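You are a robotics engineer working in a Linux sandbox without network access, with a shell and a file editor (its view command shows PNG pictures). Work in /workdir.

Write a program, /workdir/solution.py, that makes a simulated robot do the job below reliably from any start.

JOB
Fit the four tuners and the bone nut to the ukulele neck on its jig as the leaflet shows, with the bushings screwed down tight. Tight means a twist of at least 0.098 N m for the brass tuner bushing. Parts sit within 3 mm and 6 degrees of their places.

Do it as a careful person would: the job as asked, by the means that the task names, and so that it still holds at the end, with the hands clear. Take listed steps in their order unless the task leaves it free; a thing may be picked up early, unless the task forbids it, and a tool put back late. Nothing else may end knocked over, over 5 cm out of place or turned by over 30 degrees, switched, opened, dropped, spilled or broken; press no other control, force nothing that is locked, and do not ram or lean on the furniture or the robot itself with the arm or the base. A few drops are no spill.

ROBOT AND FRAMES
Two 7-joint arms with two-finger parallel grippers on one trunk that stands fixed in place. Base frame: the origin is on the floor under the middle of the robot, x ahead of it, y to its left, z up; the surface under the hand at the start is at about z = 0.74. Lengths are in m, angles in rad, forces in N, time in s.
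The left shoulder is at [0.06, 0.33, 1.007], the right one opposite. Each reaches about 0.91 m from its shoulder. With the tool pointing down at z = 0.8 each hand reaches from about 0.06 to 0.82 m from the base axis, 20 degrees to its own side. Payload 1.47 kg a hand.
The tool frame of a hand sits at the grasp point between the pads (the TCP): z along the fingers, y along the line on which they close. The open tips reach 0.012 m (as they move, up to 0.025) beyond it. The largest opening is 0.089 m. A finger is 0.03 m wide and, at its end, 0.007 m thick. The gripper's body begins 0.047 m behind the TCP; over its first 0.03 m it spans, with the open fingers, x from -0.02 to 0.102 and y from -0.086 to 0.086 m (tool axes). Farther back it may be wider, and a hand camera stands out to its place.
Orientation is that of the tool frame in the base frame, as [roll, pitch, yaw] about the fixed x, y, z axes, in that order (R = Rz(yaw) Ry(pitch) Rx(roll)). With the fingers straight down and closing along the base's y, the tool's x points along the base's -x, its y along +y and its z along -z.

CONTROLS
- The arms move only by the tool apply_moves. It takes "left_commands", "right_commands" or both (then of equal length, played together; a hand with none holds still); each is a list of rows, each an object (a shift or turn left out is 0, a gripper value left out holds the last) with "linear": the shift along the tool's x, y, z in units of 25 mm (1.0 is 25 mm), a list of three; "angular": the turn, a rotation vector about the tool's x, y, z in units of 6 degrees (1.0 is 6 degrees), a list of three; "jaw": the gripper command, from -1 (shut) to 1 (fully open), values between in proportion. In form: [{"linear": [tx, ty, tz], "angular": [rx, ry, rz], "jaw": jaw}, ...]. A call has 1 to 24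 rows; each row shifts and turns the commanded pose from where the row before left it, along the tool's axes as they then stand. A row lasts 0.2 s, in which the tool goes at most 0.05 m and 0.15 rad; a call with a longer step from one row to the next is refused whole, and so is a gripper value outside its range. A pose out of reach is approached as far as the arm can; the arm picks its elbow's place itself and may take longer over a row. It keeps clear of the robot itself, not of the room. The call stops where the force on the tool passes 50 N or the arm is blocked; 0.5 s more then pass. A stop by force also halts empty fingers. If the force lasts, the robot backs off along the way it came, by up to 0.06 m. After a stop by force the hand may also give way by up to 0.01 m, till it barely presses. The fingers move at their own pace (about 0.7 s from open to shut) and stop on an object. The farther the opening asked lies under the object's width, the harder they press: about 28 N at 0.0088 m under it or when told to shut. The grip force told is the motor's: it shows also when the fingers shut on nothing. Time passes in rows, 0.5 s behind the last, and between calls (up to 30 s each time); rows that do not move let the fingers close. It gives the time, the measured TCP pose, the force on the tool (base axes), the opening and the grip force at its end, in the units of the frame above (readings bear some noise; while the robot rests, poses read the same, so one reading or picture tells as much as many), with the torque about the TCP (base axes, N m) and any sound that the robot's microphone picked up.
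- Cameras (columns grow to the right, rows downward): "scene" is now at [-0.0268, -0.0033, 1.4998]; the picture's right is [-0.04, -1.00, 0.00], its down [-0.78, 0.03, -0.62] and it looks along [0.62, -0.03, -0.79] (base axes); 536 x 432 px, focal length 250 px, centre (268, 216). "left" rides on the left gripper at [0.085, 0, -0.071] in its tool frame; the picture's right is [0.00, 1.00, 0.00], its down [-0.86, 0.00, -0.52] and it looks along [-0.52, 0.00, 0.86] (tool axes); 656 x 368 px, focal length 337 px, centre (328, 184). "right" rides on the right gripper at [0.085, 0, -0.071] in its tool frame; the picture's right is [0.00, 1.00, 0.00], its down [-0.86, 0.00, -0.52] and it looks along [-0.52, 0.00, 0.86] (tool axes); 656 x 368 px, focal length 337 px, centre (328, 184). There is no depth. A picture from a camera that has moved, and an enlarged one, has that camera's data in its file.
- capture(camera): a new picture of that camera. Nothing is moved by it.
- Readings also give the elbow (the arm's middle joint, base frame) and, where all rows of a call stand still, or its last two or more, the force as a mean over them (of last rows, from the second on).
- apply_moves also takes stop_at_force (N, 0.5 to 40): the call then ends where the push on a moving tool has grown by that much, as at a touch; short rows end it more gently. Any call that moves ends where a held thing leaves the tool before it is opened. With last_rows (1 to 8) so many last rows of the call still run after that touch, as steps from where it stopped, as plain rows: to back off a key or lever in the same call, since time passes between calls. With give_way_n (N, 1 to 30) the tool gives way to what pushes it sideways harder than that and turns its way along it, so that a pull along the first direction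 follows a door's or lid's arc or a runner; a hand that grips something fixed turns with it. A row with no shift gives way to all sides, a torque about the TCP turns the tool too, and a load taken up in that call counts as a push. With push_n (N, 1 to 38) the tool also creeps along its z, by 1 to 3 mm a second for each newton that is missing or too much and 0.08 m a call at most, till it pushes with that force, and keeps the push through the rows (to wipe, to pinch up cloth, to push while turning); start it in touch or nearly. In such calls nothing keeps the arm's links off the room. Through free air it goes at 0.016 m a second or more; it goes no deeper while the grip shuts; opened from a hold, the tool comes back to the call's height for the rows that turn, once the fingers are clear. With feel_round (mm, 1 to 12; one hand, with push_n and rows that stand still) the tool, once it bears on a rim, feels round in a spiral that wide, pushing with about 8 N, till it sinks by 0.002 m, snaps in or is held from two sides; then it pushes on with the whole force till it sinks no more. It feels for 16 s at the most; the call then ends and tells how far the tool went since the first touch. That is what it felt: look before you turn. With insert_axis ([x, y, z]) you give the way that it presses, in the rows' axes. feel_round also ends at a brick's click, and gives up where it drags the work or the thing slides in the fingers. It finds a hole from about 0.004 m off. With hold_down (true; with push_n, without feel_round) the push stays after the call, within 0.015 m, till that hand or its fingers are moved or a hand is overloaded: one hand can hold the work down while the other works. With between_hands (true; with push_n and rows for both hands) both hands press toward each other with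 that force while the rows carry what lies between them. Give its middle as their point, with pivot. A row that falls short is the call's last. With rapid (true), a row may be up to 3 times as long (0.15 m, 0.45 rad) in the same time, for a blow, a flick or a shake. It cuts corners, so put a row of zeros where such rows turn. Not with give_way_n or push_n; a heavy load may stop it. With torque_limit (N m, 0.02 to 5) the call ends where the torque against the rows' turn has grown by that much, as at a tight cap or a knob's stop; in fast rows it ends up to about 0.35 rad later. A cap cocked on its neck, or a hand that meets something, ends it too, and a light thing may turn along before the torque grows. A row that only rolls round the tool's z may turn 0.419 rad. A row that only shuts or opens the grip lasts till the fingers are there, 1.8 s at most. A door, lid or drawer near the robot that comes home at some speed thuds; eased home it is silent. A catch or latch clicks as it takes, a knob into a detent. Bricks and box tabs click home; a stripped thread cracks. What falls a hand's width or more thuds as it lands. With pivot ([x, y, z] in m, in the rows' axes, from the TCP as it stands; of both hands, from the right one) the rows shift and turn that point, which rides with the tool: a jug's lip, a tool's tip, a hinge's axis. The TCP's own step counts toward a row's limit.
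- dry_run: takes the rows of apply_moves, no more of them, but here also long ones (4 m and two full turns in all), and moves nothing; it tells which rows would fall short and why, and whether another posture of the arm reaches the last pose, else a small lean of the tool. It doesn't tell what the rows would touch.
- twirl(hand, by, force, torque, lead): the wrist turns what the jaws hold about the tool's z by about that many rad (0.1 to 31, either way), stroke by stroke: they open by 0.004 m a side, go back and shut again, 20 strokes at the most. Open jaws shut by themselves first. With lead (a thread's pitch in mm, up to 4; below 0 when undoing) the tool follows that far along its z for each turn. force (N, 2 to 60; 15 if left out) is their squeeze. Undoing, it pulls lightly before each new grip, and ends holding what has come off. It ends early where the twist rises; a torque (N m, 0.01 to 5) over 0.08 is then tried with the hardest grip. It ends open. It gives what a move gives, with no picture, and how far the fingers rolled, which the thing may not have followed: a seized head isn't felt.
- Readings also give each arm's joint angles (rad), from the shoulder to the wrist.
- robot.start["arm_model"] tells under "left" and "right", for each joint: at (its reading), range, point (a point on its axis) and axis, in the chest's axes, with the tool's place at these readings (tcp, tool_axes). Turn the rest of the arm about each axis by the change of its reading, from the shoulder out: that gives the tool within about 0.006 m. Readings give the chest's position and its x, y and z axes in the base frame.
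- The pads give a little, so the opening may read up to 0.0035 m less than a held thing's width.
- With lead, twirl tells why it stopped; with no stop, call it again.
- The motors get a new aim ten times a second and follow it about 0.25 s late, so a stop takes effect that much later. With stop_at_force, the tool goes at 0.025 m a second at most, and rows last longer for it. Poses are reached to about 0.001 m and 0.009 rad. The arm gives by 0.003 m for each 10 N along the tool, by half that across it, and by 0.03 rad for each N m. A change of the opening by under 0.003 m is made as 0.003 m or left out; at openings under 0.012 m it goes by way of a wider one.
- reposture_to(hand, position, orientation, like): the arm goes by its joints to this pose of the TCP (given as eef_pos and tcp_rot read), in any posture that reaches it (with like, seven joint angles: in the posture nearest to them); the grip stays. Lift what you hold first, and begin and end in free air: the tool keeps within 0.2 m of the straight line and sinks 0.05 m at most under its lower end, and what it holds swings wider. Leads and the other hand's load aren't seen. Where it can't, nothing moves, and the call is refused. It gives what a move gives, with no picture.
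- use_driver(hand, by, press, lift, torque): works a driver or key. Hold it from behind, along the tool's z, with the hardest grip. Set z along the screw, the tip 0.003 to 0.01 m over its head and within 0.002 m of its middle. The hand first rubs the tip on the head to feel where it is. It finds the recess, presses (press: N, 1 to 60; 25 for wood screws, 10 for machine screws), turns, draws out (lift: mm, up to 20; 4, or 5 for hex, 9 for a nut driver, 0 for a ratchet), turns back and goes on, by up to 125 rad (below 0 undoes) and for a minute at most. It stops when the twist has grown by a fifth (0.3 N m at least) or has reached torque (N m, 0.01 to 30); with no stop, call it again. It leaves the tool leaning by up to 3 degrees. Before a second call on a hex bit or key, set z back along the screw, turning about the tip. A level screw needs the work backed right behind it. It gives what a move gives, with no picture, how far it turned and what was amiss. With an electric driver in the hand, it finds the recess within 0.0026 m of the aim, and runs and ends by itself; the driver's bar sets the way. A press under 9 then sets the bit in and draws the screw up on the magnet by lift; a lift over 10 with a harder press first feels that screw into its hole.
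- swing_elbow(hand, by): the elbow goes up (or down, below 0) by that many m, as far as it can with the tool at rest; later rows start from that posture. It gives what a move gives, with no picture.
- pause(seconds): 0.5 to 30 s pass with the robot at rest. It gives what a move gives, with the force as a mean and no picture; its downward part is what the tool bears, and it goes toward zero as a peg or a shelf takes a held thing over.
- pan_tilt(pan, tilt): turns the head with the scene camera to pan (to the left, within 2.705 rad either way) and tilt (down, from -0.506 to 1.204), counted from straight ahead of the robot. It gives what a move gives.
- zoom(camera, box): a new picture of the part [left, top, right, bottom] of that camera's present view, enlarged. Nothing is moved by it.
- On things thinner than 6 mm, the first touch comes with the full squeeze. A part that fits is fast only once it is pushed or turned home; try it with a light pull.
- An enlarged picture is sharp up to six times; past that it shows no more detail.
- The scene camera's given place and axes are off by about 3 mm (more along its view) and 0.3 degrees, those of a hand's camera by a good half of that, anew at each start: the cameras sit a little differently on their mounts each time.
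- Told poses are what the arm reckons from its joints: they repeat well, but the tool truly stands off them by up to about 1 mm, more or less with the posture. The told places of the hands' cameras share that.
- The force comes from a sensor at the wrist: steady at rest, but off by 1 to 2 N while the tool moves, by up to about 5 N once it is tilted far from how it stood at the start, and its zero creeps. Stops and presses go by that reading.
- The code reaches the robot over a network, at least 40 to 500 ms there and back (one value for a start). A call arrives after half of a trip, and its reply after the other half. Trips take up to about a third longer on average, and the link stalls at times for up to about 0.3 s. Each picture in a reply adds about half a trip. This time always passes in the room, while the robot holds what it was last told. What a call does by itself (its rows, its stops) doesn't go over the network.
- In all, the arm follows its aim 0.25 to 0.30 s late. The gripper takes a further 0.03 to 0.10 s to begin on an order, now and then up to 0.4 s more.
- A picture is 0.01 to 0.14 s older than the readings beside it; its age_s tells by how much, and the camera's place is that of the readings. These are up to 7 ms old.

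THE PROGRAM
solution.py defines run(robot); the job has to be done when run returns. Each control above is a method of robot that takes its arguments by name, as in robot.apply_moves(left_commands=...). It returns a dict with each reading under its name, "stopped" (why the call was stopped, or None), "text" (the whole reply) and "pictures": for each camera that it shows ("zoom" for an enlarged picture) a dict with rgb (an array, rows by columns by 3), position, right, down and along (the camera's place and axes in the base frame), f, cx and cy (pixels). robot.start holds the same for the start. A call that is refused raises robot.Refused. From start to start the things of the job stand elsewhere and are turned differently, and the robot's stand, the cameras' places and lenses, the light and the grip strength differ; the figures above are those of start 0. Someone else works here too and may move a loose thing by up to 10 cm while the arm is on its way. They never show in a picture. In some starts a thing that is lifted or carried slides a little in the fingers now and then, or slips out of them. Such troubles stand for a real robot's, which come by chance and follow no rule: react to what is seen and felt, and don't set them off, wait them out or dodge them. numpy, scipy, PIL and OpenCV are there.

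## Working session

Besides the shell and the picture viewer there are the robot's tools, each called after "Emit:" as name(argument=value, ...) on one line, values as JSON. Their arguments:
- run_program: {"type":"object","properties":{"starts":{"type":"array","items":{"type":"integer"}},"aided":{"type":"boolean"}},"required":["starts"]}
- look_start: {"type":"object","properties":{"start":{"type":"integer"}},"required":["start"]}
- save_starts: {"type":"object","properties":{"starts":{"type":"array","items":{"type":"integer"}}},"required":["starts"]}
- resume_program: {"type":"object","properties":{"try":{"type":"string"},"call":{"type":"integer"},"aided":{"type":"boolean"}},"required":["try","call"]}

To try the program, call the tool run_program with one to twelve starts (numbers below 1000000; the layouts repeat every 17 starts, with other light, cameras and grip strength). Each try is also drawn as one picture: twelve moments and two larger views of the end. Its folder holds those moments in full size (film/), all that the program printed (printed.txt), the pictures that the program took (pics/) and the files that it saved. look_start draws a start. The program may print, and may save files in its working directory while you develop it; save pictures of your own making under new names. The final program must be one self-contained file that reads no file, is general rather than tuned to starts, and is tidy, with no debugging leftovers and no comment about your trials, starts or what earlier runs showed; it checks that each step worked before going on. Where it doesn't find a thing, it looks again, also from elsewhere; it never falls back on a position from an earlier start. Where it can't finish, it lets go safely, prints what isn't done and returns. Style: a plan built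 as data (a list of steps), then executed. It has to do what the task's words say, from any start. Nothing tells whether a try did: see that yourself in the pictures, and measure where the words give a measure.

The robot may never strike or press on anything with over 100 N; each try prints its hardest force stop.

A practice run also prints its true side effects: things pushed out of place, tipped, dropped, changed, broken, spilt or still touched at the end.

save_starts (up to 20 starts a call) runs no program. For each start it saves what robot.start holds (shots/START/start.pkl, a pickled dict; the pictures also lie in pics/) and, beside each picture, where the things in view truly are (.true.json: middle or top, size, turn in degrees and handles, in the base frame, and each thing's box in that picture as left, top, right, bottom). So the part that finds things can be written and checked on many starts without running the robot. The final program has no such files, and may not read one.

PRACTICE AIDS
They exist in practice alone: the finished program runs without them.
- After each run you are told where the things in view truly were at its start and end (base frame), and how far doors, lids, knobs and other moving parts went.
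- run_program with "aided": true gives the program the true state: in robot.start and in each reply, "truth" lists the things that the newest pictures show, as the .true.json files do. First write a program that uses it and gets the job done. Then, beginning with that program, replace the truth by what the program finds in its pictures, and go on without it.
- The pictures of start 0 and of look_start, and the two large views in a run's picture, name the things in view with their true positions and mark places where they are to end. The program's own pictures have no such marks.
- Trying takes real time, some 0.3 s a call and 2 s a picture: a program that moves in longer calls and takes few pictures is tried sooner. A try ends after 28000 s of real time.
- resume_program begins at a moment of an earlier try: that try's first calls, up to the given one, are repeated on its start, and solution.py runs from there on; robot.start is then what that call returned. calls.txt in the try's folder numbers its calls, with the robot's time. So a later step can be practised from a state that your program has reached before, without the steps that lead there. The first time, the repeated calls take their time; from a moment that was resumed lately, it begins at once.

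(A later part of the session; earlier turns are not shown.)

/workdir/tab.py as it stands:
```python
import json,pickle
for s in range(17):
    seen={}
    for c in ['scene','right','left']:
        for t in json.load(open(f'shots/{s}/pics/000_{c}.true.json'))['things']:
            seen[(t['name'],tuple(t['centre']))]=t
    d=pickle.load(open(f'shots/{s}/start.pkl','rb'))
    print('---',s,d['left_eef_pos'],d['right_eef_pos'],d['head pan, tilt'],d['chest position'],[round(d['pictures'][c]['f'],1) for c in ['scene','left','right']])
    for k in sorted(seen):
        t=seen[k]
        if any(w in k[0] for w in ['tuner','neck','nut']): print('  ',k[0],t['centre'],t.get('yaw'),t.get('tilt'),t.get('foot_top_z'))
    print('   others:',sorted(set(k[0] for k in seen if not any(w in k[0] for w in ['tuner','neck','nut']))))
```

```bash
cd /workdir && for r in runs/018_* runs/019_*; do echo $r; grep -A70 "STEP lay the neck" $r/log.txt | grep -E "lower|fit aim_at|fit lay_neck|fit take|TROUBLE" | head -14 | cut -c1-170; done
```

```text
runs/018_start54
    fit lay_neck p076,p077 0.50 n663 d[-1.2,-0.2,0.0,0.0,-0.0,0.3] -> [632.7  74.2 758. ] yaw -90 tilt 0
    fit lay_neck p076,p077 0.48 n648 d[-0.4,0.4,-0.0,-0.0,0.0,0.1] -> [632.6 120.9 758. ] yaw -89 tilt 0
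    fit lay_neck p076,p077 0.48 n720 d[0.2,0.2,0.0,0.0,-0.0,0.4] -> [598.2  74.  758. ] yaw 90 tilt 0
    fit lay_neck p076,p077 0.45 n667 d[0.2,0.1,0.0,0.0,0.0,-0.4] -> [597.1 120.8 758. ] yaw 90 tilt 0
    fit take p078 0.73 n433 d[0.1,-0.2,0.0,0.0,-0.0,0.3] -> [494.8  95.9 766.4] yaw 0 tilt 0
    fit aim_at p079 0.71 n305 d[-0.5,0.2,-0.0,-0.4,-0.1,0.0] -> [616.7  98.3 809.8] yaw 0 tilt 0
  lower 3.5 [-0.1,0.1,3.5,-0.4,-0.2,0.1]
  lower 2.8 [-0.3,-0.1,2.8,-0.8,-0.2,0.1]
  lower 1.9 [-0.0,0.2,1.9,-0.8,-0.1,-0.0]
    fit lay_neck p080,p081 0.60 n1016 d[-0.7,0.3,-0.3,0.0,-0.7,0.3] -> [614.8  97.8 770.1] yaw 0 tilt 1
    fit lay_neck p080,p081 0.60 n1015 d[-0.9,0.4,0.0,0.0,-0.0,0.3] -> [614.7  98.  770.4] yaw 0 tilt 0
runs/018_start60
    fit lay_neck p068,p069 0.59 n686 d[0.1,-0.2,0.0,0.0,-0.0,-0.3] -> [631.8 223.4 758. ] yaw -90 tilt 0
    fit lay_neck p068,p069 0.62 n700 d[0.4,-0.3,0.0,0.0,-0.0,-0.1] -> [631.7 270.4 758. ] yaw -89 tilt 0
    fit lay_neck p068,p069 0.58 n672 d[-0.2,0.9,0.0,0.0,0.0,0.1] -> [596.4 223.3 758. ] yaw 90 tilt 0
    fit lay_neck p068,p069 0.59 n651 d[-0.0,0.5,0.0,0.0,0.0,0.0] -> [597.4 270.2 758. ] yaw 90 tilt 0
    fit take p070 0.84 n444 d[-0.4,-0.8,0.0,0.0,-0.0,-0.1] -> [494.7 246.5 768.2] yaw 0 tilt 0
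    fit aim_at p071 0.73 n322 d[-0.4,0.4,-0.0,0.4,-0.0,-0.1] -> [615.5 247.6 809. ] yaw 0 tilt 0
  lower 0.2 [-0.1,0.4,0.2,0.0,-0.2,-0.1]
    fit lay_neck p072,p073 0.71 n1075 d[0.2,-0.5,-0.1,-0.4,0.3,-0.1] -> [614.3 246.7 770.3] yaw 0 tilt 1
    fit lay_neck p072,p073 0.69 n1096 d[0.2,-0.5,0.0,-0.0,0.0,-0.1] -> [614.4 246.7 770.4] yaw 0 tilt 0
    fit take p074 0.83 n174 d[1.0,0.1,-0.0,-0.0,0.0,-0.0] -> [697.4 109.3 740. ] yaw 5 tilt 0
runs/018_start68
    fit lay_neck p074,p075 0.56 n660 d[0.2,0.2,0.0,0.0,0.0,0.5] -> [632.2 123.2 758. ] yaw -89 tilt 0
    fit lay_neck p074,p075 0.57 n685 d[0.2,0.2,0.0,0.0,0.0,-0.4] -> [632.7 169.9 758. ] yaw -90 tilt 0
    fit lay_neck p074,p075 0.54 n695 d[0.4,0.5,-0.0,-0.0,0.0,-0.4] -> [596.7 123.  758. ] yaw 90 tilt 0
    fit lay_neck p074,p075 0.54 n673 d[0.1,-0.1,-0.0,0.0,0.0,-0.1] -> [596.9 169.  758. ] yaw 89 tilt 0
    fit take p076 0.77 n447 d[-0.5,-0.9,-0.0,-0.0,0.0,0.1] -> [494.6 145.4 765.5] yaw -0 tilt 0
    fit aim_at p077 0.77 n314 d[0.2,0.1,0.0,-1.1,0.1,0.0] -> [615.4 146.1 809.2] yaw -1 tilt 1
  lower 1.4 [0.5,-0.7,1.4,-1.4,-0.2,-0.2]
    fit lay_neck p078,p079 0.72 n1012 d[-0.8,-0.5,-0.4,-0.4,-0.4,0.1] -> [614.2 145.8 770. ] yaw -0 tilt 1
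    fit lay_neck p078,p079 0.71 n1097 d[-0.9,-0.4,0.0,-0.0,-0.0,0.1] -> [614.2 145.9 770.4] yaw -0 tilt 0
    fit take p080 0.83 n239 d[0.9,-1.0,0.0,0.0,-0.0,-1.2] -> [383.4 122.  740. ] yaw -161 tilt 0
    fit aim_at p081 0.85 n203 d[0.3,-0.1,-0.0,-1.3,0.6,0.1] -> [632.1 121.7 812.8] yaw -0 tilt 1
runs/018_start81
    fit lay_neck p074,p075 0.58 n622 d[0.0,0.0,-0.0,-0.0,-0.0,-0.0] -> [631.1 123.4 758. ] yaw -90 tilt 0
    fit lay_neck p074,p075 0.56 n653 d[0.3,0.0,0.0,-0.0,-0.0,-0.2] -> [631.9 169.9 758. ] yaw -89 tilt 0
    fit lay_neck p074,p075 0.54 n669 d[0.2,0.0,0.0,0.0,0.0,0.2] -> [596.2 123.9 758. ] yaw 90 tilt 0
    fit lay_neck p074,p075 0.50 n687 d[-0.0,0.2,0.0,0.0,0.0,-0.1] -> [596.9 170.4 758. ] yaw 91 tilt 0
    fit take p076 0.79 n442 d[-0.6,-1.2,0.0,0.0,-0.0,0.0] -> [494.3 146.7 768. ] yaw -0 tilt 0
    fit aim_at p077 0.73 n320 d[-0.4,0.1,-0.0,0.6,-0.1,0.0] -> [615.5 148.2 809.9] yaw -0 tilt 1
  lower 4.9 [0.3,-0.4,4.9,0.6,-0.1,-0.1]
  lower 4.4 [0.2,-0.3,4.4,0.4,-0.2,-0.3]
  lower 4.1 [0.5,-0.2,4.1,0.3,-0.2,-0.2]
  lower 5.2 [0.9,0.4,5.2,0.4,-0.2,-0.2]
runs/019_start69
    fit lay_neck p059,p060 0.42 n651 d[-0.1,0.5,-0.0,0.0,-0.0,-0.3] -> [632.9 223.7 758. ] yaw -90 tilt 0
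    fit lay_neck p059,p060 0.49 n671 d[-0.2,0.4,-0.0,0.0,-0.0,0.2] -> [633.1 270.5 758. ] yaw -90 tilt 0
    fit lay_neck p059,p060 0.42 n635 d[0.5,-0.4,0.0,-0.0,-0.0,0.2] -> [597.6 223.6 758. ] yaw 90 tilt 0
    fit lay_neck p059,p060 0.48 n644 d[0.1,-0.4,0.0,-0.0,-0.0,-0.1] -> [598.3 269.8 758. ] yaw 90 tilt 0
    fit take p061 0.68 n440 d[0.3,0.0,0.0,0.0,0.0,0.0] -> [494.9 246.5 767.7] yaw 0 tilt 0
    fit aim_at p062 0.72 n318 d[0.6,-0.3,-0.0,0.4,0.0,-0.1] -> [615.3 247.1 810. ] yaw 0 tilt 0
  lower -0.2 [0.9,0.3,-0.2,0.1,0.0,-0.0]
    fit lay_neck p063,p064 0.55 n1099 d[0.8,0.7,-0.8,-0.0,0.6,-0.2] -> [614.9 247.4 769.6] yaw -0 tilt 1
    fit lay_neck p063,p064 0.53 n1094 d[0.9,1.0,0.0,0.0,0.0,-0.1] -> [615.  247.8 770.4] yaw -0 tilt 0
    fit take p065 0.84 n239 d[-0.3,0.1,-0.0,-0.0,-0.0,-0.1] -> [386.1 163.4 740. ] yaw -120 tilt 0
runs/019_start70
    fit lay_neck p072,p073 0.48 n644 d[-0.0,0.5,-0.0,0.0,-0.0,-0.1] -> [633.4 124.9 758. ] yaw -91 tilt 0
    fit lay_neck p072,p073 0.46 n637 d[0.1,0.6,-0.0,0.0,-0.0,-0.5] -> [632.9 170.7 758. ] yaw -89 tilt 0
    fit lay_neck p072,p073 0.46 n653 d[0.2,0.2,0.0,0.0,0.0,0.2] -> [597.9 123.8 758. ] yaw 90 tilt 0
    fit lay_neck p072,p073 0.46 n670 d[-0.1,0.1,0.0,-0.0,0.0,0.1] -> [598.1 170.7 758. ] yaw 92 tilt 0
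    fit take p074 0.74 n453 d[0.5,-0.5,0.0,0.0,0.0,0.2] -> [495.5 146.3 767.2] yaw 0 tilt 0
    fit aim_at p075 0.72 n329 d[0.7,0.0,-0.0,0.0,-0.1,-0.2] -> [618.  149.3 809.7] yaw 0 tilt 1
  lower 3.5 [-0.0,0.0,3.5,-0.4,-0.3,0.1]
    fit lay_neck p076,p077 0.60 n1091 d[-1.0,-0.6,0.4,-0.1,-0.3,0.5] -> [615.5 147.1 770.8] yaw 1 tilt 0
    fit lay_neck p076,p077 0.61 n1093 d[-1.2,-0.8,0.0,-0.0,-0.0,0.5] -> [615.4 146.9 770.4] yaw 1 tilt 0
    fit take p078 0.80 n238 d[-0.3,-0.0,0.0,-0.0,-0.0,-0.1] -> [398.8 142.9 740. ] yaw 90 tilt 0
runs/019_start72
    fit lay_neck p069,p070 0.50 n704 d[-0.1,0.4,0.0,0.0,0.0,0.3] -> [732.5 123.9 758. ] yaw -90 tilt 0
    fit lay_neck p069,p070 0.54 n679 d[-0.1,-0.0,-0.0,0.0,0.0,0.2] -> [732.4 169.8 758. ] yaw -89 tilt 0
    fit lay_neck p069,p070 0.53 n685 d[0.1,1.2,-0.0,0.0,-0.0,-0.5] -> [696.8 124.1 758. ] yaw 89 tilt 0
    fit lay_neck p069,p070 0.52 n699 d[-0.1,1.3,-0.0,0.0,-0.0,-0.4] -> [697.3 170.6 758. ] yaw 90 tilt 0
    fit take p071 0.77 n443 d[-0.2,-1.1,-0.0,-0.0,-0.0,0.2] -> [594.2 145.8 766.6] yaw 0 tilt 0
  TROUBLE Trouble('the neck slipped in the fingers')
  TROUBLE Trouble('the neck has fallen')
    fit lay_neck p086,p087 0.54 n693 d[-0.2,0.6,-0.0,0.0,-0.0,-0.5] -> [732.7 124.  758. ] yaw -91 tilt 0
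    fit lay_neck p086,p087 0.53 n643 d[-0.1,0.2,-0.0,0.0,-0.0,0.3] -> [732.6 169.8 758. ] yaw -89 tilt 0
    fit lay_neck p086,p087 0.53 n675 d[0.2,1.0,-0.0,-0.0,0.0,-0.1] -> [696.9 124.2 758. ] yaw 90 tilt 0
    fit lay_neck p086,p087 0.55 n667 d[-0.0,1.1,-0.0,0.0,-0.0,-0.2] -> [697.5 170.6 758. ] yaw 90 tilt 0
    fit take p088 0.78 n446 d[-0.1,-1.4,-0.0,-0.0,-0.0,0.1] -> [599.7 147.8 766.7] yaw -1 tilt 0
    fit aim_at p089 0.74 n316 d[0.3,-0.3,0.0,-0.7,-0.1,-0.0] -> [715.  147.2 810.7] yaw 0 tilt 1
  lower 3.3 [0.7,-0.5,3.3,-0.9,-0.2,-0.0]
runs/019_start73
    fit lay_neck p062,p063 0.58 n680 d[-0.3,0.3,-0.0,-0.0,-0.0,-0.1] -> [683.  125.1 758. ] yaw -89 tilt 0
    fit lay_neck p062,p063 0.58 n657 d[-0.2,0.2,-0.0,-0.0,0.0,0.1] -> [682.8 171.1 758. ] yaw -90 tilt 0
    fit lay_neck p062,p063 0.53 n706 d[0.5,-0.1,-0.0,0.0,0.0,0.2] -> [647.6 124.7 758. ] yaw 90 tilt 0
    fit lay_neck p062,p063 0.58 n709 d[0.2,-0.5,-0.0,0.0,-0.0,0.3] -> [647.8 171.7 758. ] yaw 90 tilt 0
    fit take p064 0.82 n457 d[0.2,-0.5,0.0,0.0,-0.0,-0.5] -> [545.  147.3 767. ] yaw -0 tilt 0
    fit aim_at p065 0.78 n334 d[-0.1,-0.2,-0.0,-0.0,-0.1,-0.0] -> [665.7 149.  809.7] yaw -0 tilt 0
  lower -1.1 [0.0,0.1,-1.1,-0.2,0.0,0.1]
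    fit lay_neck p066,p067 0.64 n1099 d[0.1,0.2,-1.3,-0.3,-0.1,0.2] -> [665.2 148.  769.1] yaw -0 tilt 0
    fit lay_neck p066,p067 0.60 n1098 d[0.1,0.8,-0.0,0.0,0.0,0.0] -> [665.2 148.6 770.4] yaw -0 tilt 0
    fit take p068 0.86 n238 d[0.2,0.9,0.0,-0.0,-0.0,-0.1] -> [391.8 123.1 740. ] yaw -1 tilt 0
runs/019_start75
    fit lay_neck p074,p075 0.44 n629 d[-0.0,0.5,-0.0,-0.0,0.0,-0.2] -> [632.1  24.9 758. ] yaw -91 tilt 0
    fit lay_neck p074,p075 0.45 n672 d[0.1,0.3,-0.0,-0.0,0.0,-0.8] -> [631.9  70.9 758. ] yaw -90 tilt 0
    fit lay_neck p074,p075 0.45 n675 d[-0.2,-0.1,-0.0,-0.0,-0.0,0.3] -> [597.1  23.9 758. ] yaw 89 tilt 0
    fit lay_neck p074,p075 0.46 n703 d[-0.1,-0.1,-0.0,-0.0,-0.0,-0.1] -> [597.1  70.4 758. ] yaw 90 tilt 0
    fit take p076 0.73 n450 d[0.2,-0.1,0.0,0.0,-0.0,0.0] -> [494.9  46.7 767.5] yaw 0 tilt 0
    fit aim_at p077 0.72 n323 d[0.7,-0.1,-0.0,0.2,-0.2,-0.0] -> [617.   49.  809.8] yaw 0 tilt 0
  lower 4.4 [0.6,0.8,4.4,-0.1,-0.1,-0.3]
    fit lay_neck p078,p079 0.49 n997 d[0.6,1.1,4.4,0.0,0.3,0.2] -> [616.1  48.5 774.8] yaw 1 tilt 0
    fit lay_neck p080,p081 0.60 n1241 d[0.5,1.2,6.0,-0.1,0.7,0.2] -> [616.   48.7 776.4] yaw 1 tilt 1
    fit lay_neck p082,p083 0.39 n872 d[0.8,1.3,1.2,-1.0,0.3,0.3] -> [616.2  48.7 771.6] yaw 1 tilt 1
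  TROUBLE Trouble('the neck does not lie flat over the posts')
runs/019_start78
    fit lay_neck p084,p085 0.43 n683 d[0.7,-0.4,0.0,0.0,-0.0,-1.2] -> [682.6  72.5 758. ] yaw -91 tilt 0
    fit lay_neck p084,p085 0.47 n669 d[1.0,-1.0,0.0,-0.0,-0.0,-0.5] -> [682.7 118.6 758. ] yaw -90 tilt 0
    fit lay_neck p084,p085 0.31 n659 d[-0.7,0.9,0.0,-0.0,0.0,-1.0] -> [648.1  72.7 758. ] yaw 89 tilt 0
    fit lay_neck p084,p085 0.45 n660 d[-0.8,-0.5,0.0,-0.0,0.0,0.4] -> [647.  118.3 758. ] yaw 90 tilt 0
    fit take p086 0.65 n432 d[0.3,0.9,0.0,0.0,-0.0,-0.1] -> [545.3  97.5 768.9] yaw -0 tilt 0
    fit aim_at p087 0.67 n316 d[-0.2,-0.0,-0.0,1.1,0.1,-0.0] -> [664.8  98.2 809.6] yaw -0 tilt 1
  lower 1.3 [-0.1,0.1,1.3,1.1,-0.1,0.3]
    fit lay_neck p088,p089 0.65 n1270 d[1.6,-0.3,0.4,0.2,-0.4,0.1] -> [666.1  96.5 770.8] yaw 0 tilt 0
    fit lay_neck p088,p089 0.64 n1270 d[1.5,-0.4,-0.0,0.0,-0.0,0.1] -> [666.   96.4 770.4] yaw 0 tilt 0
    fit take p090 0.84 n238 d[0.3,-0.4,0.0,0.0,0.0,-0.3] -> [434.7  91.5 740. ] yaw -60 tilt 0
runs/019_start79
    fit lay_neck p110,p111 0.55 n693 d[-0.3,0.0,-0.0,-0.0,-0.0,0.1] -> [682.1  75.1 758. ] yaw -90 tilt 0
    fit lay_neck p110,p111 0.60 n653 d[-0.6,-0.1,-0.0,-0.0,-0.0,0.1] -> [682.3 120.3 758. ] yaw -90 tilt 0
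    fit lay_neck p110,p111 0.55 n683 d[0.7,0.7,-0.0,0.0,0.0,-0.3] -> [647.5  74.2 758. ] yaw 90 tilt 0
    fit lay_neck p110,p111 0.58 n660 d[-0.1,0.9,0.0,0.0,0.0,-0.4] -> [647.2 121.1 758. ] yaw 90 tilt 0
    fit take p112 0.84 n443 d[-0.4,-0.4,0.0,0.0,-0.0,0.4] -> [544.9  96.4 767.1] yaw 0 tilt 0
    fit aim_at p113 0.80 n319 d[0.3,-0.5,-0.0,-0.2,-0.1,-0.0] -> [666.9  98.6 809.9] yaw 0 tilt 0
  lower -0.6 [0.3,-1.0,-0.6,-0.3,-0.2,-0.1]
    fit lay_neck p114,p115 0.66 n1258 d[1.0,-0.4,1.2,0.5,-0.3,0.0] -> [666.6  97.6 771.6] yaw 0 tilt 1
    fit lay_neck p114,p115 0.64 n1259 d[0.7,-0.8,0.0,-0.0,-0.0,0.2] -> [666.3  97.3 770.4] yaw 0 tilt 0
    fit take p116 0.84 n239 d[0.4,0.2,0.0,0.0,-0.0,0.2] -> [435.   72.1 740. ] yaw 29 tilt 0
runs/019_start80
    fit lay_neck p071,p072 0.62 n654 d[0.1,0.3,-0.0,-0.0,0.0,0.0] -> [682.1 172.8 758. ] yaw -90 tilt 0
    fit lay_neck p071,p072 0.57 n636 d[0.1,0.2,-0.0,-0.0,0.0,0.0] -> [682.1 218.5 758. ] yaw -90 tilt 0
    fit lay_neck p071,p072 0.60 n683 d[-0.1,0.1,-0.0,0.0,-0.0,0.3] -> [647.1 173.  758. ] yaw 90 tilt 0
    fit lay_neck p071,p072 0.55 n653 d[-0.4,-0.1,-0.0,0.0,-0.0,0.2] -> [646.8 218.6 758. ] yaw 91 tilt 0
    fit take p073 0.84 n435 d[-0.5,-0.6,0.0,0.0,0.0,-0.1] -> [544.5 195.4 767.4] yaw -0 tilt 0
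    fit aim_at p074 0.76 n312 d[-0.6,-0.0,-0.0,0.2,-0.1,0.4] -> [661.7 195.9 809.9] yaw 1 tilt 0
  lower -0.5 [-0.4,-0.2,-0.5,0.0,-0.1,0.4]
    fit lay_neck p075,p076 0.69 n1095 d[0.6,0.4,-0.2,-0.1,0.4,0.1] -> [665.5 196.7 770.2] yaw 0 tilt 0
    fit lay_neck p075,p076 0.68 n1095 d[0.6,0.5,-0.0,0.0,0.0,0.2] -> [665.5 196.8 770.4] yaw 0 tilt 0
    fit take p077 0.85 n238 d[-0.0,0.0,0.0,0.0,-0.0,-0.1] -> [419.  130.8 740. ] yaw 30 tilt 0
runs/019_start84
    fit lay_neck p065,p066 0.58 n645 d[-0.5,-0.4,-0.0,-0.0,0.0,-0.3] -> [631.8 124.3 758. ] yaw -90 tilt 0
    fit lay_neck p065,p066 0.55 n637 d[-0.3,-0.8,-0.0,-0.0,-0.0,-0.4] -> [631.2 170.7 758. ] yaw -90 tilt 0
    fit lay_neck p065,p066 0.54 n671 d[0.3,0.7,-0.0,0.0,-0.0,0.7] -> [596.  124.3 758. ] yaw 91 tilt 0
    fit lay_neck p065,p066 0.55 n663 d[0.3,0.6,-0.0,0.0,-0.0,-0.0] -> [596.3 170.9 758. ] yaw 90 tilt 0
    fit take p067 0.80 n454 d[-0.8,-0.1,0.0,0.0,-0.0,0.2] -> [494.2 147.  767.6] yaw 0 tilt 0
    fit aim_at p068 0.77 n336 d[-1.0,-0.0,-0.0,0.3,-0.1,0.1] -> [614.7 148.2 809. ] yaw -0 tilt 0
  lower 3.9 [0.8,-0.4,3.9,0.2,-0.1,-0.2]
    fit lay_neck p069,p070 0.70 n1095 d[0.0,-1.0,-0.4,-0.1,-0.3,0.1] -> [614.9 146.6 770. ] yaw 0 tilt 0
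    fit lay_neck p069,p070 0.69 n1095 d[0.0,-0.8,0.0,0.0,-0.0,0.0] -> [614.9 146.8 770.4] yaw -0 tilt 0
    fit take p071 0.87 n239 d[0.2,-0.1,-0.0,-0.0,-0.0,-0.2] -> [399.6 123.1 740. ] yaw 29 tilt 0
```

```bash
cd /workdir && for r in runs/019_start70 runs/019_start73 runs/019_start79 runs/019_start80; do echo $r; grep -E "STEP screw|twirl|gauge [0-9]*\.[0-9]*$" $r/log.txt | sed "s/'torque': 0.2//; s/ lean.*F/ F/; s/   !#//" | cut -c1-170 | head -44; done
```

```text
runs/019_start70
STEP screw bushing 1 tight (real 829s, clock 690.0)
  gauge 13.18
455 l twirl {'by': 13.0, 'lead': 0.8, } at [632.7 124.4 813.3] yaw 127 F [-0.3 -0.4 -0.9] 
458 l twirl {'by': 13.0, 'lead': 0.8, } at [632.7 124.9 811.8] yaw 101 F [-0.1 -0.3 -0.9] 
464 l twirl {'by': 13.0, 'lead': 0.8, } at [632.9 123.9 809.8] yaw 109 F [-0.3 -0.4 -1. ] the twist at the wrist rose to the torque asked for
467 l twirl {'by': 8.0, 'lead': 0.1, } at [632.7 126.2 809.8] yaw 102 F [-0.5 -0.2 -0.7] the twist at the wrist rose to the torque asked for
  gauge 9.14
STEP screw bushing 2 tight (real 1042s, clock 992.7)
  gauge 12.39
568 l twirl {'by': 13.0, 'lead': 0.8, } at [632.7 170.5 812.3] yaw 156 F [-0.3  0.5 -0.5] 
571 l twirl {'by': 13.0, 'lead': 0.8, } at [632.7 170.6 810.3] yaw 131 F [-0.2  0.2 -0.7] 
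574 l twirl {'by': 8.0, 'lead': 0.8, } at [633.  171.9 809.5] yaw 32 F [-0.3  0.2 -0.7] 
580 l twirl {'by': 8.0, 'lead': 0.1, } at [632.9 170.7 809.3] yaw -165 F [ 0.1  0.  -0.6] the twist at the wrist rose to the torque asked for
586 l twirl {'by': 8.0, 'lead': 0.1, } at [632.  170.4 809.9] yaw -169 F [-0.1  0.  -0.5] the twist at the wrist rose to the torque asked for
  gauge 7.29
STEP screw bushing 3 tight (real 1218s, clock 1228.1)
  gauge 12.29
631 l twirl {'by': 13.0, 'lead': 0.8, } at [598.5 125.2 812.3] yaw 154 F [-0.3  0.  -0.4] 
634 l twirl {'by': 13.0, 'lead': 0.8, } at [597.9 124.5 810.7] yaw 128 F [-0.3  0.1 -0.6] 
639 l twirl {'by': 8.0, 'lead': 0.8, } at [597.8 125.6 809.5] yaw 30 F [-0.1  0.2 -0.4] 
642 l twirl {'by': 8.0, 'lead': 0.1, } at [597.8 124.7 809.4] yaw -165 F [-0.4  0.2 -0.5] the twist at the wrist rose to the torque asked for
645 l twirl {'by': 8.0, 'lead': 0.1, } at [598.5 124.8 809.5] yaw -170 F [-0.4  0.2 -0.8] the twist at the wrist rose to the torque asked for
  gauge 8.46
STEP screw bushing 4 tight (real 1393s, clock 1462.4)
  gauge 12.48
690 l twirl {'by': 13.0, 'lead': 0.8, } at [597.6 171.  813.3] yaw 155 F [-0.4  0.2 -0.9] 
696 l twirl {'by': 13.0, 'lead': 0.8, } at [598.3 171.3 810.6] yaw 130 F [-0.3  0.4 -0.8] 
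702 l twirl {'by': 8.0, 'lead': 0.8, } at [597.5 170.4 809.1] yaw 31 F [-0.1  0.3 -0.9] 
708 l twirl {'by': 8.0, 'lead': 0.1, } at [598.1 170.7 809.9] yaw -166 F [-0.4  0.1 -0.9] the twist at the wrist rose to the torque asked for
711 l twirl {'by': 8.0, 'lead': 0.1, } at [598.5 170.8 809.9] yaw -169 F [-0.3  0.2 -0.9] the twist at the wrist rose to the torque asked for
  gauge 8.51
runs/019_start73
STEP screw bushing 1 tight (real 762s, clock 605.1)
  gauge 11.37
381 l twirl {'by': 13.0, 'lead': 0.8, } at [682.1 125.1 812.7] yaw 156 F [-0.5  0.  -0.4] 
387 l twirl {'by': 11.870658979717314, 'lead': 0.8, } at [682.4 125.2 811. ] yaw 16 F [-0.5  0.  -0.1] 
390 l twirl {'by': 8.0, 'lead': 0.1, } at [682.1 124.7 810. ] yaw 97 F [-0.1  0.  -0.3] 
393 l twirl {'by': 8.0, 'lead': 0.1, } at [682.5 125.2 809.1] yaw 132 F [-0.4  0.2 -0.2] the twist at the wrist rose to the torque asked for
399 l twirl {'by': 8.0, 'lead': 0.1, } at [681.8 125.2 808.8] yaw 175 F [-0.4 -0.1 -0.3] the twist at the wrist rose to the torque asked for
  gauge 8.31
STEP screw bushing 2 tight (real 980s, clock 914.6)
  gauge 11.90
472 l twirl {'by': 13.0, 'lead': 0.8, } at [682.  171.5 813.7] yaw 155 F [-0.1  0.2 -0.3] 
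475 l twirl {'by': 13.0, 'lead': 0.8, } at [682.  170.9 810.3] yaw 130 F [ 0.   0.1 -0.1] 
478 l twirl {'by': 8.0, 'lead': 0.1, } at [681.7 171.  810.5] yaw 31 F [-0.1  0.1  0. ] 
484 l twirl {'by': 8.0, 'lead': 0.1, } at [681.9 171.1 809.3] yaw -168 F [-0.1  0.1 -0.1] the twist at the wrist rose to the torque asked for
487 l twirl {'by': 8.0, 'lead': 0.1, } at [682.9 170.3 810.3] yaw 118 F [-0.2  0.2 -0.1] the twist at the wrist rose to the torque asked for
  gauge 7.76
STEP screw bushing 3 tight (real 1169s, clock 1180.0)
  gauge 12.40
532 l twirl {'by': 13.0, 'lead': 0.8, } at [647.3 125.5 812.5] yaw 155 F [-0.6 -0.1  0.1] 
538 l twirl {'by': 13.0, 'lead': 0.8, } at [647.6 125.  811.9] yaw 131 F [-0.1 -0.3 -0.1] 
543 l twirl {'by': 8.0, 'lead': 0.8, } at [646.8 125.3 810. ] yaw 32 F [-0.3 -0.2  0.2] 
548 l twirl {'by': 8.0, 'lead': 0.1, } at [647.1 125.  809.5] yaw 16 F [-0.4 -0.2 -0.2] it turns too hard, or the strokes slip, at about 0.17 N m
551 l twirl {'by': 8.0, 'lead': 0.1, } at [648.  125.5 809.7] yaw -170 F [-0.4 -0.4 -0.1] the twist at the wrist rose to the torque asked for
554 l twirl {'by': 8.0, 'lead': 0.1, } at [647.3 124.9 809.7] yaw 117 F [-0.3 -0.4  0. ] the twist at the wrist rose to the torque asked for
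  gauge 7.68
STEP screw bushing 4 tight (real 1426s, clock 1542.1)
  gauge 12.74
646 l twirl {'by': 13.0, 'lead': 0.8, } at [647.3 171.5 813.1] yaw 126 F [-0.7 -0.5 -0.2] 
652 l twirl {'by': 13.0, 'lead': 0.8, } at [646.7 171.8 812.4] yaw 100 F [-0.6 -0.3 -0.4] 
655 l twirl {'by': 9.679358524659891, 'lead': 0.8, } at [647.3 171.3 810.7] yaw 85 F [-0.8 -0.2 -0.2] 
658 l twirl {'by': 8.0, 'lead': 0.1, } at [647.  171.9 809.5] yaw 167 F [-0.7 -0.3 -0.3] the twist at the wrist rose to the torque asked for
664 l twirl {'by': 8.0, 'lead': 0.1, } at [646.7 171.7 808.8] yaw 144 F [-0.7 -0.4  0. ] the twist at the wrist rose to the torque asked for
  gauge 8.26
runs/019_start79
STEP screw bushing 1 tight (real 1070s, clock 1098.9)
  gauge 12.40
529 l twirl {'by': 13.0, 'lead': 0.8, } at [682.4  74.6 813.1] yaw 156 F [-0.1 -1.1  0.8] 
532 l twirl {'by': 13.0, 'lead': 0.8, } at [682.2  74.8 810.6] yaw 131 F [ 0.3 -0.9  0.5] 
535 l twirl {'by': 8.0, 'lead': 0.8, } at [682.4  74.5 810.5] yaw 33 F [ 0.1 -1.   0.6] 
541 l twirl {'by': 8.0, 'lead': 0.1, } at [681.3  74.4 809.3] yaw 16 F [ 0.2 -0.7  0.9] it turns too hard, or the strokes slip, at about 0.18 N m
547 l twirl {'by': 8.0, 'lead': 0.1, } at [683.9  75.  809.4] yaw -174 F [-0.1 -0.7  0.7] the twist at the wrist rose to the torque asked for
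550 l twirl {'by': 8.0, 'lead': 0.1, } at [683.8  74.7 809.8] yaw -177 F [ 0.1 -0.9  0.8] the twist at the wrist rose to the torque asked for
  gauge 8.10
STEP screw bushing 2 tight (real 1275s, clock 1407.8)
  gauge 12.61
611 l twirl {'by': 13.0, 'lead': 0.8, } at [682.2 121.3 812.7] yaw 126 F [ 0.2 -1.   0.7] 
614 l twirl {'by': 13.0, 'lead': 0.8, } at [682.2 121.4 811.5] yaw 100 F [ 0.2 -1.2  0.9] 
617 l twirl {'by': 8.64926443777433, 'lead': 0.8, } at [682.3 120.9 809.7] yaw 145 F [ 0.1 -1.   0.9] 
623 l twirl {'by': 8.0, 'lead': 0.1, } at [682.9 120.3 809.2] yaw 166 F [ 0.1 -1.2  0.8] the twist at the wrist rose to the torque asked for
629 l twirl {'by': 8.0, 'lead': 0.1, } at [682.9 120.6 809.4] yaw 159 F [ 0.3 -1.   0.8] the twist at the wrist rose to the torque asked for
  gauge 9.09
STEP screw bushing 3 tight (real 1467s, clock 1675.1)
  gauge 12.41
676 r twirl {'by': 13.0, 'lead': 0.8, } at [647.8  74.2 812.5] yaw -175 F [0.6 1.8 0.2] 
679 r twirl {'by': 13.0, 'lead': 0.8, } at [647.6  74.7 811. ] yaw 160 F [0.5 1.7 0. ] 
682 r twirl {'by': 8.0, 'lead': 0.8, } at [647.8  74.7 810.1] yaw 62 F [0.6 1.9 0.1] 
685 r twirl {'by': 8.0, 'lead': 0.1, } at [647.8  73.9 809.3] yaw -130 F [0.5 1.5 0. ] the twist at the wrist rose to the torque asked for
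688 r twirl {'by': 8.0, 'lead': 0.1, } at [648.2  74.2 809.7] yaw -137 F [0.9 1.6 0.2] the twist at the wrist rose to the torque asked for
  gauge 8.27
STEP screw bushing 4 tight (real 1703s, clock 2002.8)
  gauge 12.25
772 l twirl {'by': 13.0, 'lead': 0.8, } at [647.7 120.8 812.5] yaw 155 F [ 0.3 -0.8  1. ] 
775 l twirl {'by': 13.0, 'lead': 0.8, } at [647.6 120.3 810.4] yaw 130 F [ 0.6 -1.1  0.8] 
781 l twirl {'by': 8.0, 'lead': 0.8, } at [647.6 120.6 809.5] yaw 31 F [ 0.3 -1.   0.9] 
787 l twirl {'by': 8.0, 'lead': 0.1, } at [647.5 120.4 809.5] yaw 133 F [ 0.4 -0.9  1.1] the twist at the wrist rose to the torque asked for
793 l twirl {'by': 8.0, 'lead': 0.1, } at [647.1 121.2 810. ] yaw 127 F [ 0.2 -1.1  0.8] the twist at the wrist rose to the torque asked for
  gauge 8.72
runs/019_start80
STEP screw bushing 1 tight (real 869s, clock 824.8)
  gauge 12.33
455 l twirl {'by': 13.0, 'lead': 0.8, } at [682.1 172.7 812.1] yaw 155 F [-0.2 -0.1  0.4] 
461 l twirl {'by': 13.0, 'lead': 0.8, } at [681.7 172.6 811. ] yaw 131 F [-0.2 -0.2  0.3] 
467 l twirl {'by': 8.0, 'lead': 0.8, } at [682.8 172.9 810. ] yaw 32 F [-0.3 -0.3  0.3] 
470 l twirl {'by': 8.0, 'lead': 0.1, } at [681.9 172.7 809.5] yaw -169 F [-0.1 -0.3  0.3] the twist at the wrist rose to the torque asked for
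476 l twirl {'by': 8.0, 'lead': 0.1, } at [681.5 172.8 809.9] yaw 178 F [-0.1 -0.3  0.3] the twist at the wrist rose to the torque asked for
  gauge 8.65
STEP screw bushing 2 tight (real 1129s, clock 1206.5)
  gauge 12.27
562 l twirl {'by': 13.0, 'lead': 0.8, } at [682.  218.5 813.1] yaw 156 F [ 0.1 -0.2  0.3] 
565 l twirl {'by': 13.0, 'lead': 0.8, } at [682.2 218.5 811.1] yaw 131 F [ 0.1 -0.3  0.2] 
571 l twirl {'by': 8.0, 'lead': 0.8, } at [682.  218.8 810.5] yaw 32 F [-0.2 -0.2  0.1] 
577 l twirl {'by': 8.0, 'lead': 0.1, } at [681.8 218.9 810.2] yaw 19 F [-0.1 -0.4  0. ] it turns too hard, or the strokes slip, at about 0.15 N m
583 l twirl {'by': 8.0, 'lead': 0.1, } at [683.3 219.6 810.1] yaw -171 F [-0.1 -0.1  0.1] the twist at the wrist rose to the torque asked for
588 l twirl {'by': 8.0, 'lead': 0.1, } at [682.8 218.5 809.9] yaw 126 F [-0.1 -0.2  0.2] the twist at the wrist rose to the torque asked for
  gauge 8.02
STEP screw bushing 3 tight (real 1326s, clock 1500.5)
  gauge 12.71
634 l twirl {'by': 13.0, 'lead': 0.8, } at [646.8 173.2 814.3] yaw 126 F [ 0.2 -0.4  0.2] 
640 l twirl {'by': 13.0, 'lead': 0.8, } at [646.5 173.3 813. ] yaw 101 F [ 0.3 -0.4  0.3] 
646 l twirl {'by': 9.400425643611678, 'lead': 0.8, } at [647.2 173.4 810.6] yaw 102 F [ 0.3 -0.3  0.2] 
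652 l twirl {'by': 8.0, 'lead': 0.1, } at [646.9 173.1 809.3] yaw 166 F [ 0.3 -0.2  0.3] the twist at the wrist rose to the torque asked for
655 l twirl {'by': 8.0, 'lead': 0.1, } at [647.  173.  809.5] yaw 160 F [ 0.4 -0.4  0.3] the twist at the wrist rose to the torque asked for
  gauge 8.22
STEP screw bushing 4 tight (real 1598s, clock 1898.1)
  gauge 12.51
770 l twirl {'by': 13.0, 'lead': 0.8, } at [646.7 218.9 813.9] yaw 125 F [ 0.6 -0.1  0. ] 
776 l twirl {'by': 13.0, 'lead': 0.8, } at [646.7 220.1 812.1] yaw 100 F [0.6 0.  0. ] 
779 l twirl {'by': 8.0, 'lead': 0.8, } at [646.9 218.8 810.5] yaw 2 F [ 0.5 -0.2  0.1] 
785 l twirl {'by': 8.0, 'lead': 0.1, } at [647.2 219.5 809.6] yaw 164 F [ 0.5 -0.1 -0.1] the twist at the wrist rose to the torque asked for
788 l twirl {'by': 8.0, 'lead': 0.1, } at [647.2 219.4 809.6] yaw 158 F [ 0.7  0.1 -0.3] the twist at the wrist rose to the torque asked for
  gauge 8.22
```

```bash
cd /workdir && for r in runs/018_* runs/019_*; do echo $r $(grep -c "STEP screw" $r/log.txt) twirls $(grep -c " twirl" $r/log.txt); grep -B3 "slipped in the fingers\|was stopped" $r/log.txt | grep -v "TROUBLE\|^--" | cut -c1-170 | awk 'NR%3!=1' | head -8; done
```

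```text
runs/018_start54 4 twirls 21
runs/018_start60 4 twirls 22
runs/018_start68 4 twirls 20
runs/018_start81 4 twirls 24
      #782 r apply  at [ 707.9 -176.4  791. ] yaw -1 lean 0 e [0.4 0.1 1.4] w 36.0 F [ 0.7  0.5 -0.6] 
   !#783 r apply  at [593.4 -93.1 841.8] yaw -43 lean 2 e [ 209.8 -152.6   65.1] w 0.0 F [0.6 0.6 0. ] stopped in row 10 (right hand): the held thing left the tool; the c
runs/019_start69 5 twirls 45
      #720 r apply  at [492.2  37.3 845.8] yaw -165 lean 42 e [-0.4 -0.   1.3] w 14.0 F [ 0.9  0.3 -1.4] 
   !#721 r apply  at [383.7 145.6 780.7] yaw -90 lean 70 e [-0.3  0.6  6.6] w 14.0 F [ 0.5 -0.5 -1.4] stopped in row 18 (right hand): the arm was blocked (forearm on some
STEP have the hands empty (real 2557s, clock 2994.6)
   !#722 r apply  at [383.3 145.7 783.4] yaw -89 lean 71 e [-0.5  0.9  9.9] w 14.0 F [-2.7 -0.2 -1.9] stopped in row 8 (right hand): the arm was blocked (forearm on somet
STEP have the hands empty (real 2560s, clock 2997.3)
   !#723 r apply  at [384.1 143.9 782.9] yaw -90 lean 71 e [ 0.3 -0.8  9.6] w 14.0 F [ 0.3  0.2 -1.8] stopped in row 8 (right hand): the arm was blocked (forearm on somet
STEP have the hands empty (real 2562s, clock 3000.0)
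   !#724 r apply  at [385.4 144.8 785.3] yaw -90 lean 71 e [ 1.6  0.1 11.9] w 14.0 F [ 0.5 -0.1 -1.6] stopped in row 8 (right hand): the arm was blocked (forearm on somet
runs/019_start70 4 twirls 19
runs/019_start72 4 twirls 17
      #353 l apply  at [594.3  45.5 814.9] yaw -90 lean 0 e [-1.4 -0.1 -0.6] w 38.1 F [-0.2 -0.1 -1.5] 
   !#354 l apply  at [665.   46.2 838.3] yaw -90 lean 1 e [-50.8  -0.9   4. ] w 0.0 F [-0.3 -0.4  0.1] stopped in row 4 (left hand): the held thing left the tool; the com
      #438 l apply  at [497.  142.8 795.8] yaw -120 lean 0 e [-0.1 -0.5 -0.9] w 11.8 F [-0.1 -0.3  0.2] 
   !#439 l apply  at [546.5 138.9 845.4] yaw -164 lean 0 e [-129.    10.9   -1.1] w 0.0 F [-0.4 -0.3  0.3] stopped in row 9 (left hand): the held thing left the tool; the
runs/019_start73 4 twirls 21
runs/019_start75 0 twirls 0
runs/019_start78 4 twirls 21
runs/019_start79 4 twirls 21
      #142 l apply  at [719.5  58.9 814.5] yaw 16 lean 0 e [0.  0.3 0.5] w 12.0 F [-0.2 -0.2  0.5] 
   !#143 l apply  at [640.7  63.3 844.6] yaw 53 lean 0 e [205.8  -9.1  47.4] w 0.0 F [0.5 0.2 0.5] stopped in row 8 (left hand): the held thing left the tool; the command
      #212 l apply  at [665.4 -33.7 813.8] yaw -7 lean 0 e [-0.4 -0.2 -0.7] w 12.3 F [-0.2 -0.3  0.1] 
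   !#213 l apply  at [416.3 -46.5 845.2] yaw 108 lean 0 e [26.5  1.2 64.2] w 0.0 F [-0.2 -0.2  0.9] stopped in row 19 (left hand): the held thing left the tool; the comma
      #365 r apply  at [ 604.7 -152.1  812. ] yaw -81 lean 0 e [-0.4  0.1  0.6] w 20.0 F [-0.3  0.6  0. ] 
   !#366 r apply  at [638.2  28.6 845.6] yaw -16 lean 0 e [ -8.2 -45.4  43.7] w 0.0 F [0.3 0.7 0.6] stopped in row 11 (right hand): the held thing left the tool; the comm
runs/019_start80 4 twirls 21
runs/019_start84 4 twirls 20
```

```bash
cd /workdir && grep -E "STEP screw|twirl|gauge [0-9]*\.[0-9]*$" runs/019_start69/log.txt | sed "s/'torque': 0.2//; s/ lean.*F.*\]/ /; s/   !#//" | cut -c1-150; grep -A1 " twirl" runs/019_start69/log.txt | grep -v " twirl\|^--" | sed -n '4,12p' | cut -c1-250; python3 dev/tab.py 2>/dev/null | grep -i "jig\|board\|neck" | head -40 | cut -c1-160
```

```text
STEP screw bushing 1 tight (real 742s, clock 607.0)
  gauge 12.26
359 l twirl {'by': 13.0, 'lead': 0.8, } at [632.4 224.1 812.2] yaw 125  
362 l twirl {'by': 13.0, 'lead': 0.8, } at [633.1 223.8 810.8] yaw 100  
368 l twirl {'by': 8.0, 'lead': 0.8, } at [632.9 223.4 809.9] yaw 2  
371 l twirl {'by': 8.0, 'lead': 0.1, } at [632.7 223.8 809.9] yaw 163  the twist at the wrist rose to the torque asked for
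377 l twirl {'by': 8.0, 'lead': 0.1, } at [632.3 224.1 810.5] yaw 59  
380 l twirl {'by': 8.0, 'lead': 0.1, } at [632.1 223.5 809.2] yaw 37  the twist at the wrist rose to the torque asked for
386 l twirl {'by': 8.0, 'lead': 0.1, } at [632.6 223.5 809.7] yaw 48  
392 l twirl {'by': 8.0, 'lead': 0.1, } at [632.4 223.8 809.8] yaw 35  the twist at the wrist rose to the torque asked for
398 l twirl {'by': 8.0, 'lead': 0.1, } at [632.5 224.  810.9] yaw 105  
401 l twirl {'by': 8.0, 'lead': 0.1, } at [632.5 223.  809.9] yaw 92  the twist at the wrist rose to the torque asked for
  gauge 8.14
STEP screw bushing 1 tight (real 1052s, clock 1024.3)
  gauge 8.35
420 l twirl {'by': 8.0, 'lead': 0.1, } at [632.1 224.2 810. ] yaw 139  the twist at the wrist rose to the torque asked for
423 l twirl {'by': 8.0, 'lead': 0.1, } at [632.5 224.3 810.8] yaw 92  
426 l twirl {'by': 8.0, 'lead': 0.1, } at [632.3 223.7 809.6] yaw 27  the twist at the wrist rose to the torque asked for
429 l twirl {'by': 8.0, 'lead': 0.1, } at [631.9 223.4 810.2] yaw 89  
435 l twirl {'by': 8.0, 'lead': 0.1, } at [632.9 223.6 810.5] yaw 83  the twist at the wrist rose to the torque asked for
441 l twirl {'by': 8.0, 'lead': 0.1, } at [633.1 223.  809.6] yaw -34  
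444 l twirl {'by': 8.0, 'lead': 0.1, } at [632.6 223.  809.9] yaw 140  the twist at the wrist rose to the torque asked for
450 l twirl {'by': 8.0, 'lead': 0.1, } at [632.3 224.2 810.7] yaw 23  
453 l twirl {'by': 8.0, 'lead': 0.1, } at [632.8 223.6 811.1] yaw 83  
459 l twirl {'by': 8.0, 'lead': 0.1, } at [632.3 223.6 811.5] yaw -38  
  gauge 8.32
STEP screw bushing 1 tight (real 1439s, clock 1574.3)
  gauge 8.09
482 l twirl {'by': 8.0, 'lead': 0.1, } at [632.5 223.6 810.3] yaw -161  
488 l twirl {'by': 8.0, 'lead': 0.1, } at [632.7 223.6 808.9] yaw 173  the twist at the wrist rose to the torque asked for
494 l twirl {'by': 8.0, 'lead': 0.1, } at [632.3 224.  811.1] yaw -111  
500 l twirl {'by': 8.0, 'lead': 0.1, } at [632.2 223.3 811.1] yaw 63  the twist at the wrist rose to the torque asked for
506 l twirl {'by': 8.0, 'lead': 0.1, } at [632.2 223.7 809.1] yaw 137  
512 l twirl {'by': 8.0, 'lead': 0.1, } at [632.3 224.2 809.6] yaw -72  the twist at the wrist rose to the torque asked for
517 l twirl {'by': 8.0, 'lead': 0.1, } at [632.2 223.4 809.1] yaw 72  
520 l twirl {'by': 8.0, 'lead': 0.1, } at [632.7 223.8 810.6] yaw -163  
523 l twirl {'by': 8.0, 'lead': 0.1, } at [632.3 223.6 809.8] yaw -172  the twist at the wrist rose to the torque asked for
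526 l twirl {'by': 8.0, 'lead': 0.1, } at [632.2 223.7 810.4] yaw 128  the twist at the wrist rose to the torque asked for
  gauge 8.63
STEP screw bushing 2 tight (real 1914s, clock 2261.9)
  gauge 12.39
590 l twirl {'by': 13.0, 'lead': 0.8, } at [632.5 269.9 812.8] yaw 125  
596 l twirl {'by': 13.0, 'lead': 0.8, } at [631.8 268.8 810.8] yaw 100  
599 l twirl {'by': 8.0, 'lead': 0.8, } at [632.7 269.8 810. ] yaw 2  
602 l twirl {'by': 8.0, 'lead': 0.1, } at [633.3 269.5 808.9] yaw 160  the twist at the wrist rose to the torque asked for
605 l twirl {'by': 8.0, 'lead': 0.1, } at [632.6 270.1 810. ] yaw 81  the twist at the wrist rose to the torque asked for
  gauge 8.34
STEP screw bushing 3 tight (real 2179s, clock 2528.7)
  gauge 12.38
646 l twirl {'by': 13.0, 'lead': 0.8, } at [597.7 223.6 812. ] yaw 154  
652 l twirl {'by': 13.0, 'lead': 0.8, } at [597.3 223.3 812.1] yaw 129  
657 l twirl {'by': 8.0, 'lead': 0.8, } at [597.3 223.8 810.5] yaw 31  
663 l twirl {'by': 8.0, 'lead': 0.1, } at [597.1 223.7 810.1] yaw 14  it turns too hard, or the strokes slip, at about 0.17 N m
669 l twirl {'by': 8.0, 'lead': 0.1, } at [597.2 224.  810. ] yaw 128  the twist at the wrist rose to the torque asked for
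672 l twirl {'by': 8.0, 'lead': 0.1, } at [597.2 223.9 810.5] yaw -156  
678 l twirl {'by': 8.0, 'lead': 0.1, } at [597.8 224.2 809.2] yaw 61  the twist at the wrist rose to the torque asked for
684 l twirl {'by': 8.0, 'lead': 0.1, } at [597.3 223.4 810.1] yaw 75  
690 l twirl {'by': 8.0, 'lead': 0.1, } at [597.4 223.4 810.4] yaw 60  the twist at the wrist rose to the torque asked for
696 l twirl {'by': 8.0, 'lead': 0.1, } at [597.6 223.5 808.9] yaw 120  the twist at the wrist rose to the torque asked for
  gauge 8.40
   !   {'clock': 787.6, 'fingers rolled': 3.979, 'strokes': 4} [ 0.02 -0.1   0.01]
   !   {'clock': 840.0, 'fingers rolled': 7.994, 'strokes': 7} [ 0.   -0.14  0.01]
   !   {'clock': 854.0, 'fingers rolled': 0.367, 'strokes': 2} [ 0.   -0.12  0.01]
   !   {'clock': 917.2, 'fingers rolled': 7.994, 'strokes': 8} [-0.01 -0.08  0.  ]
   !   {'clock': 933.9, 'fingers rolled': 0.192, 'strokes': 2} [-0.04 -0.09  0.01]
   !   {'clock': 1003.3, 'fingers rolled': 7.994, 'strokes': 9} [-0.04 -0.11  0.01]
   !   {'clock': 1017.1, 'fingers rolled': 0.192, 'strokes': 2} [-0.01 -0.12  0.01]
   !   {'clock': 1089.3, 'fingers rolled': 3.054, 'strokes': 8} [ 0.01 -0.1   0.01]
   !   {'clock': 1132.7, 'fingers rolled': 7.994, 'strokes': 5} [-0.03 -0.08  0.01]
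```

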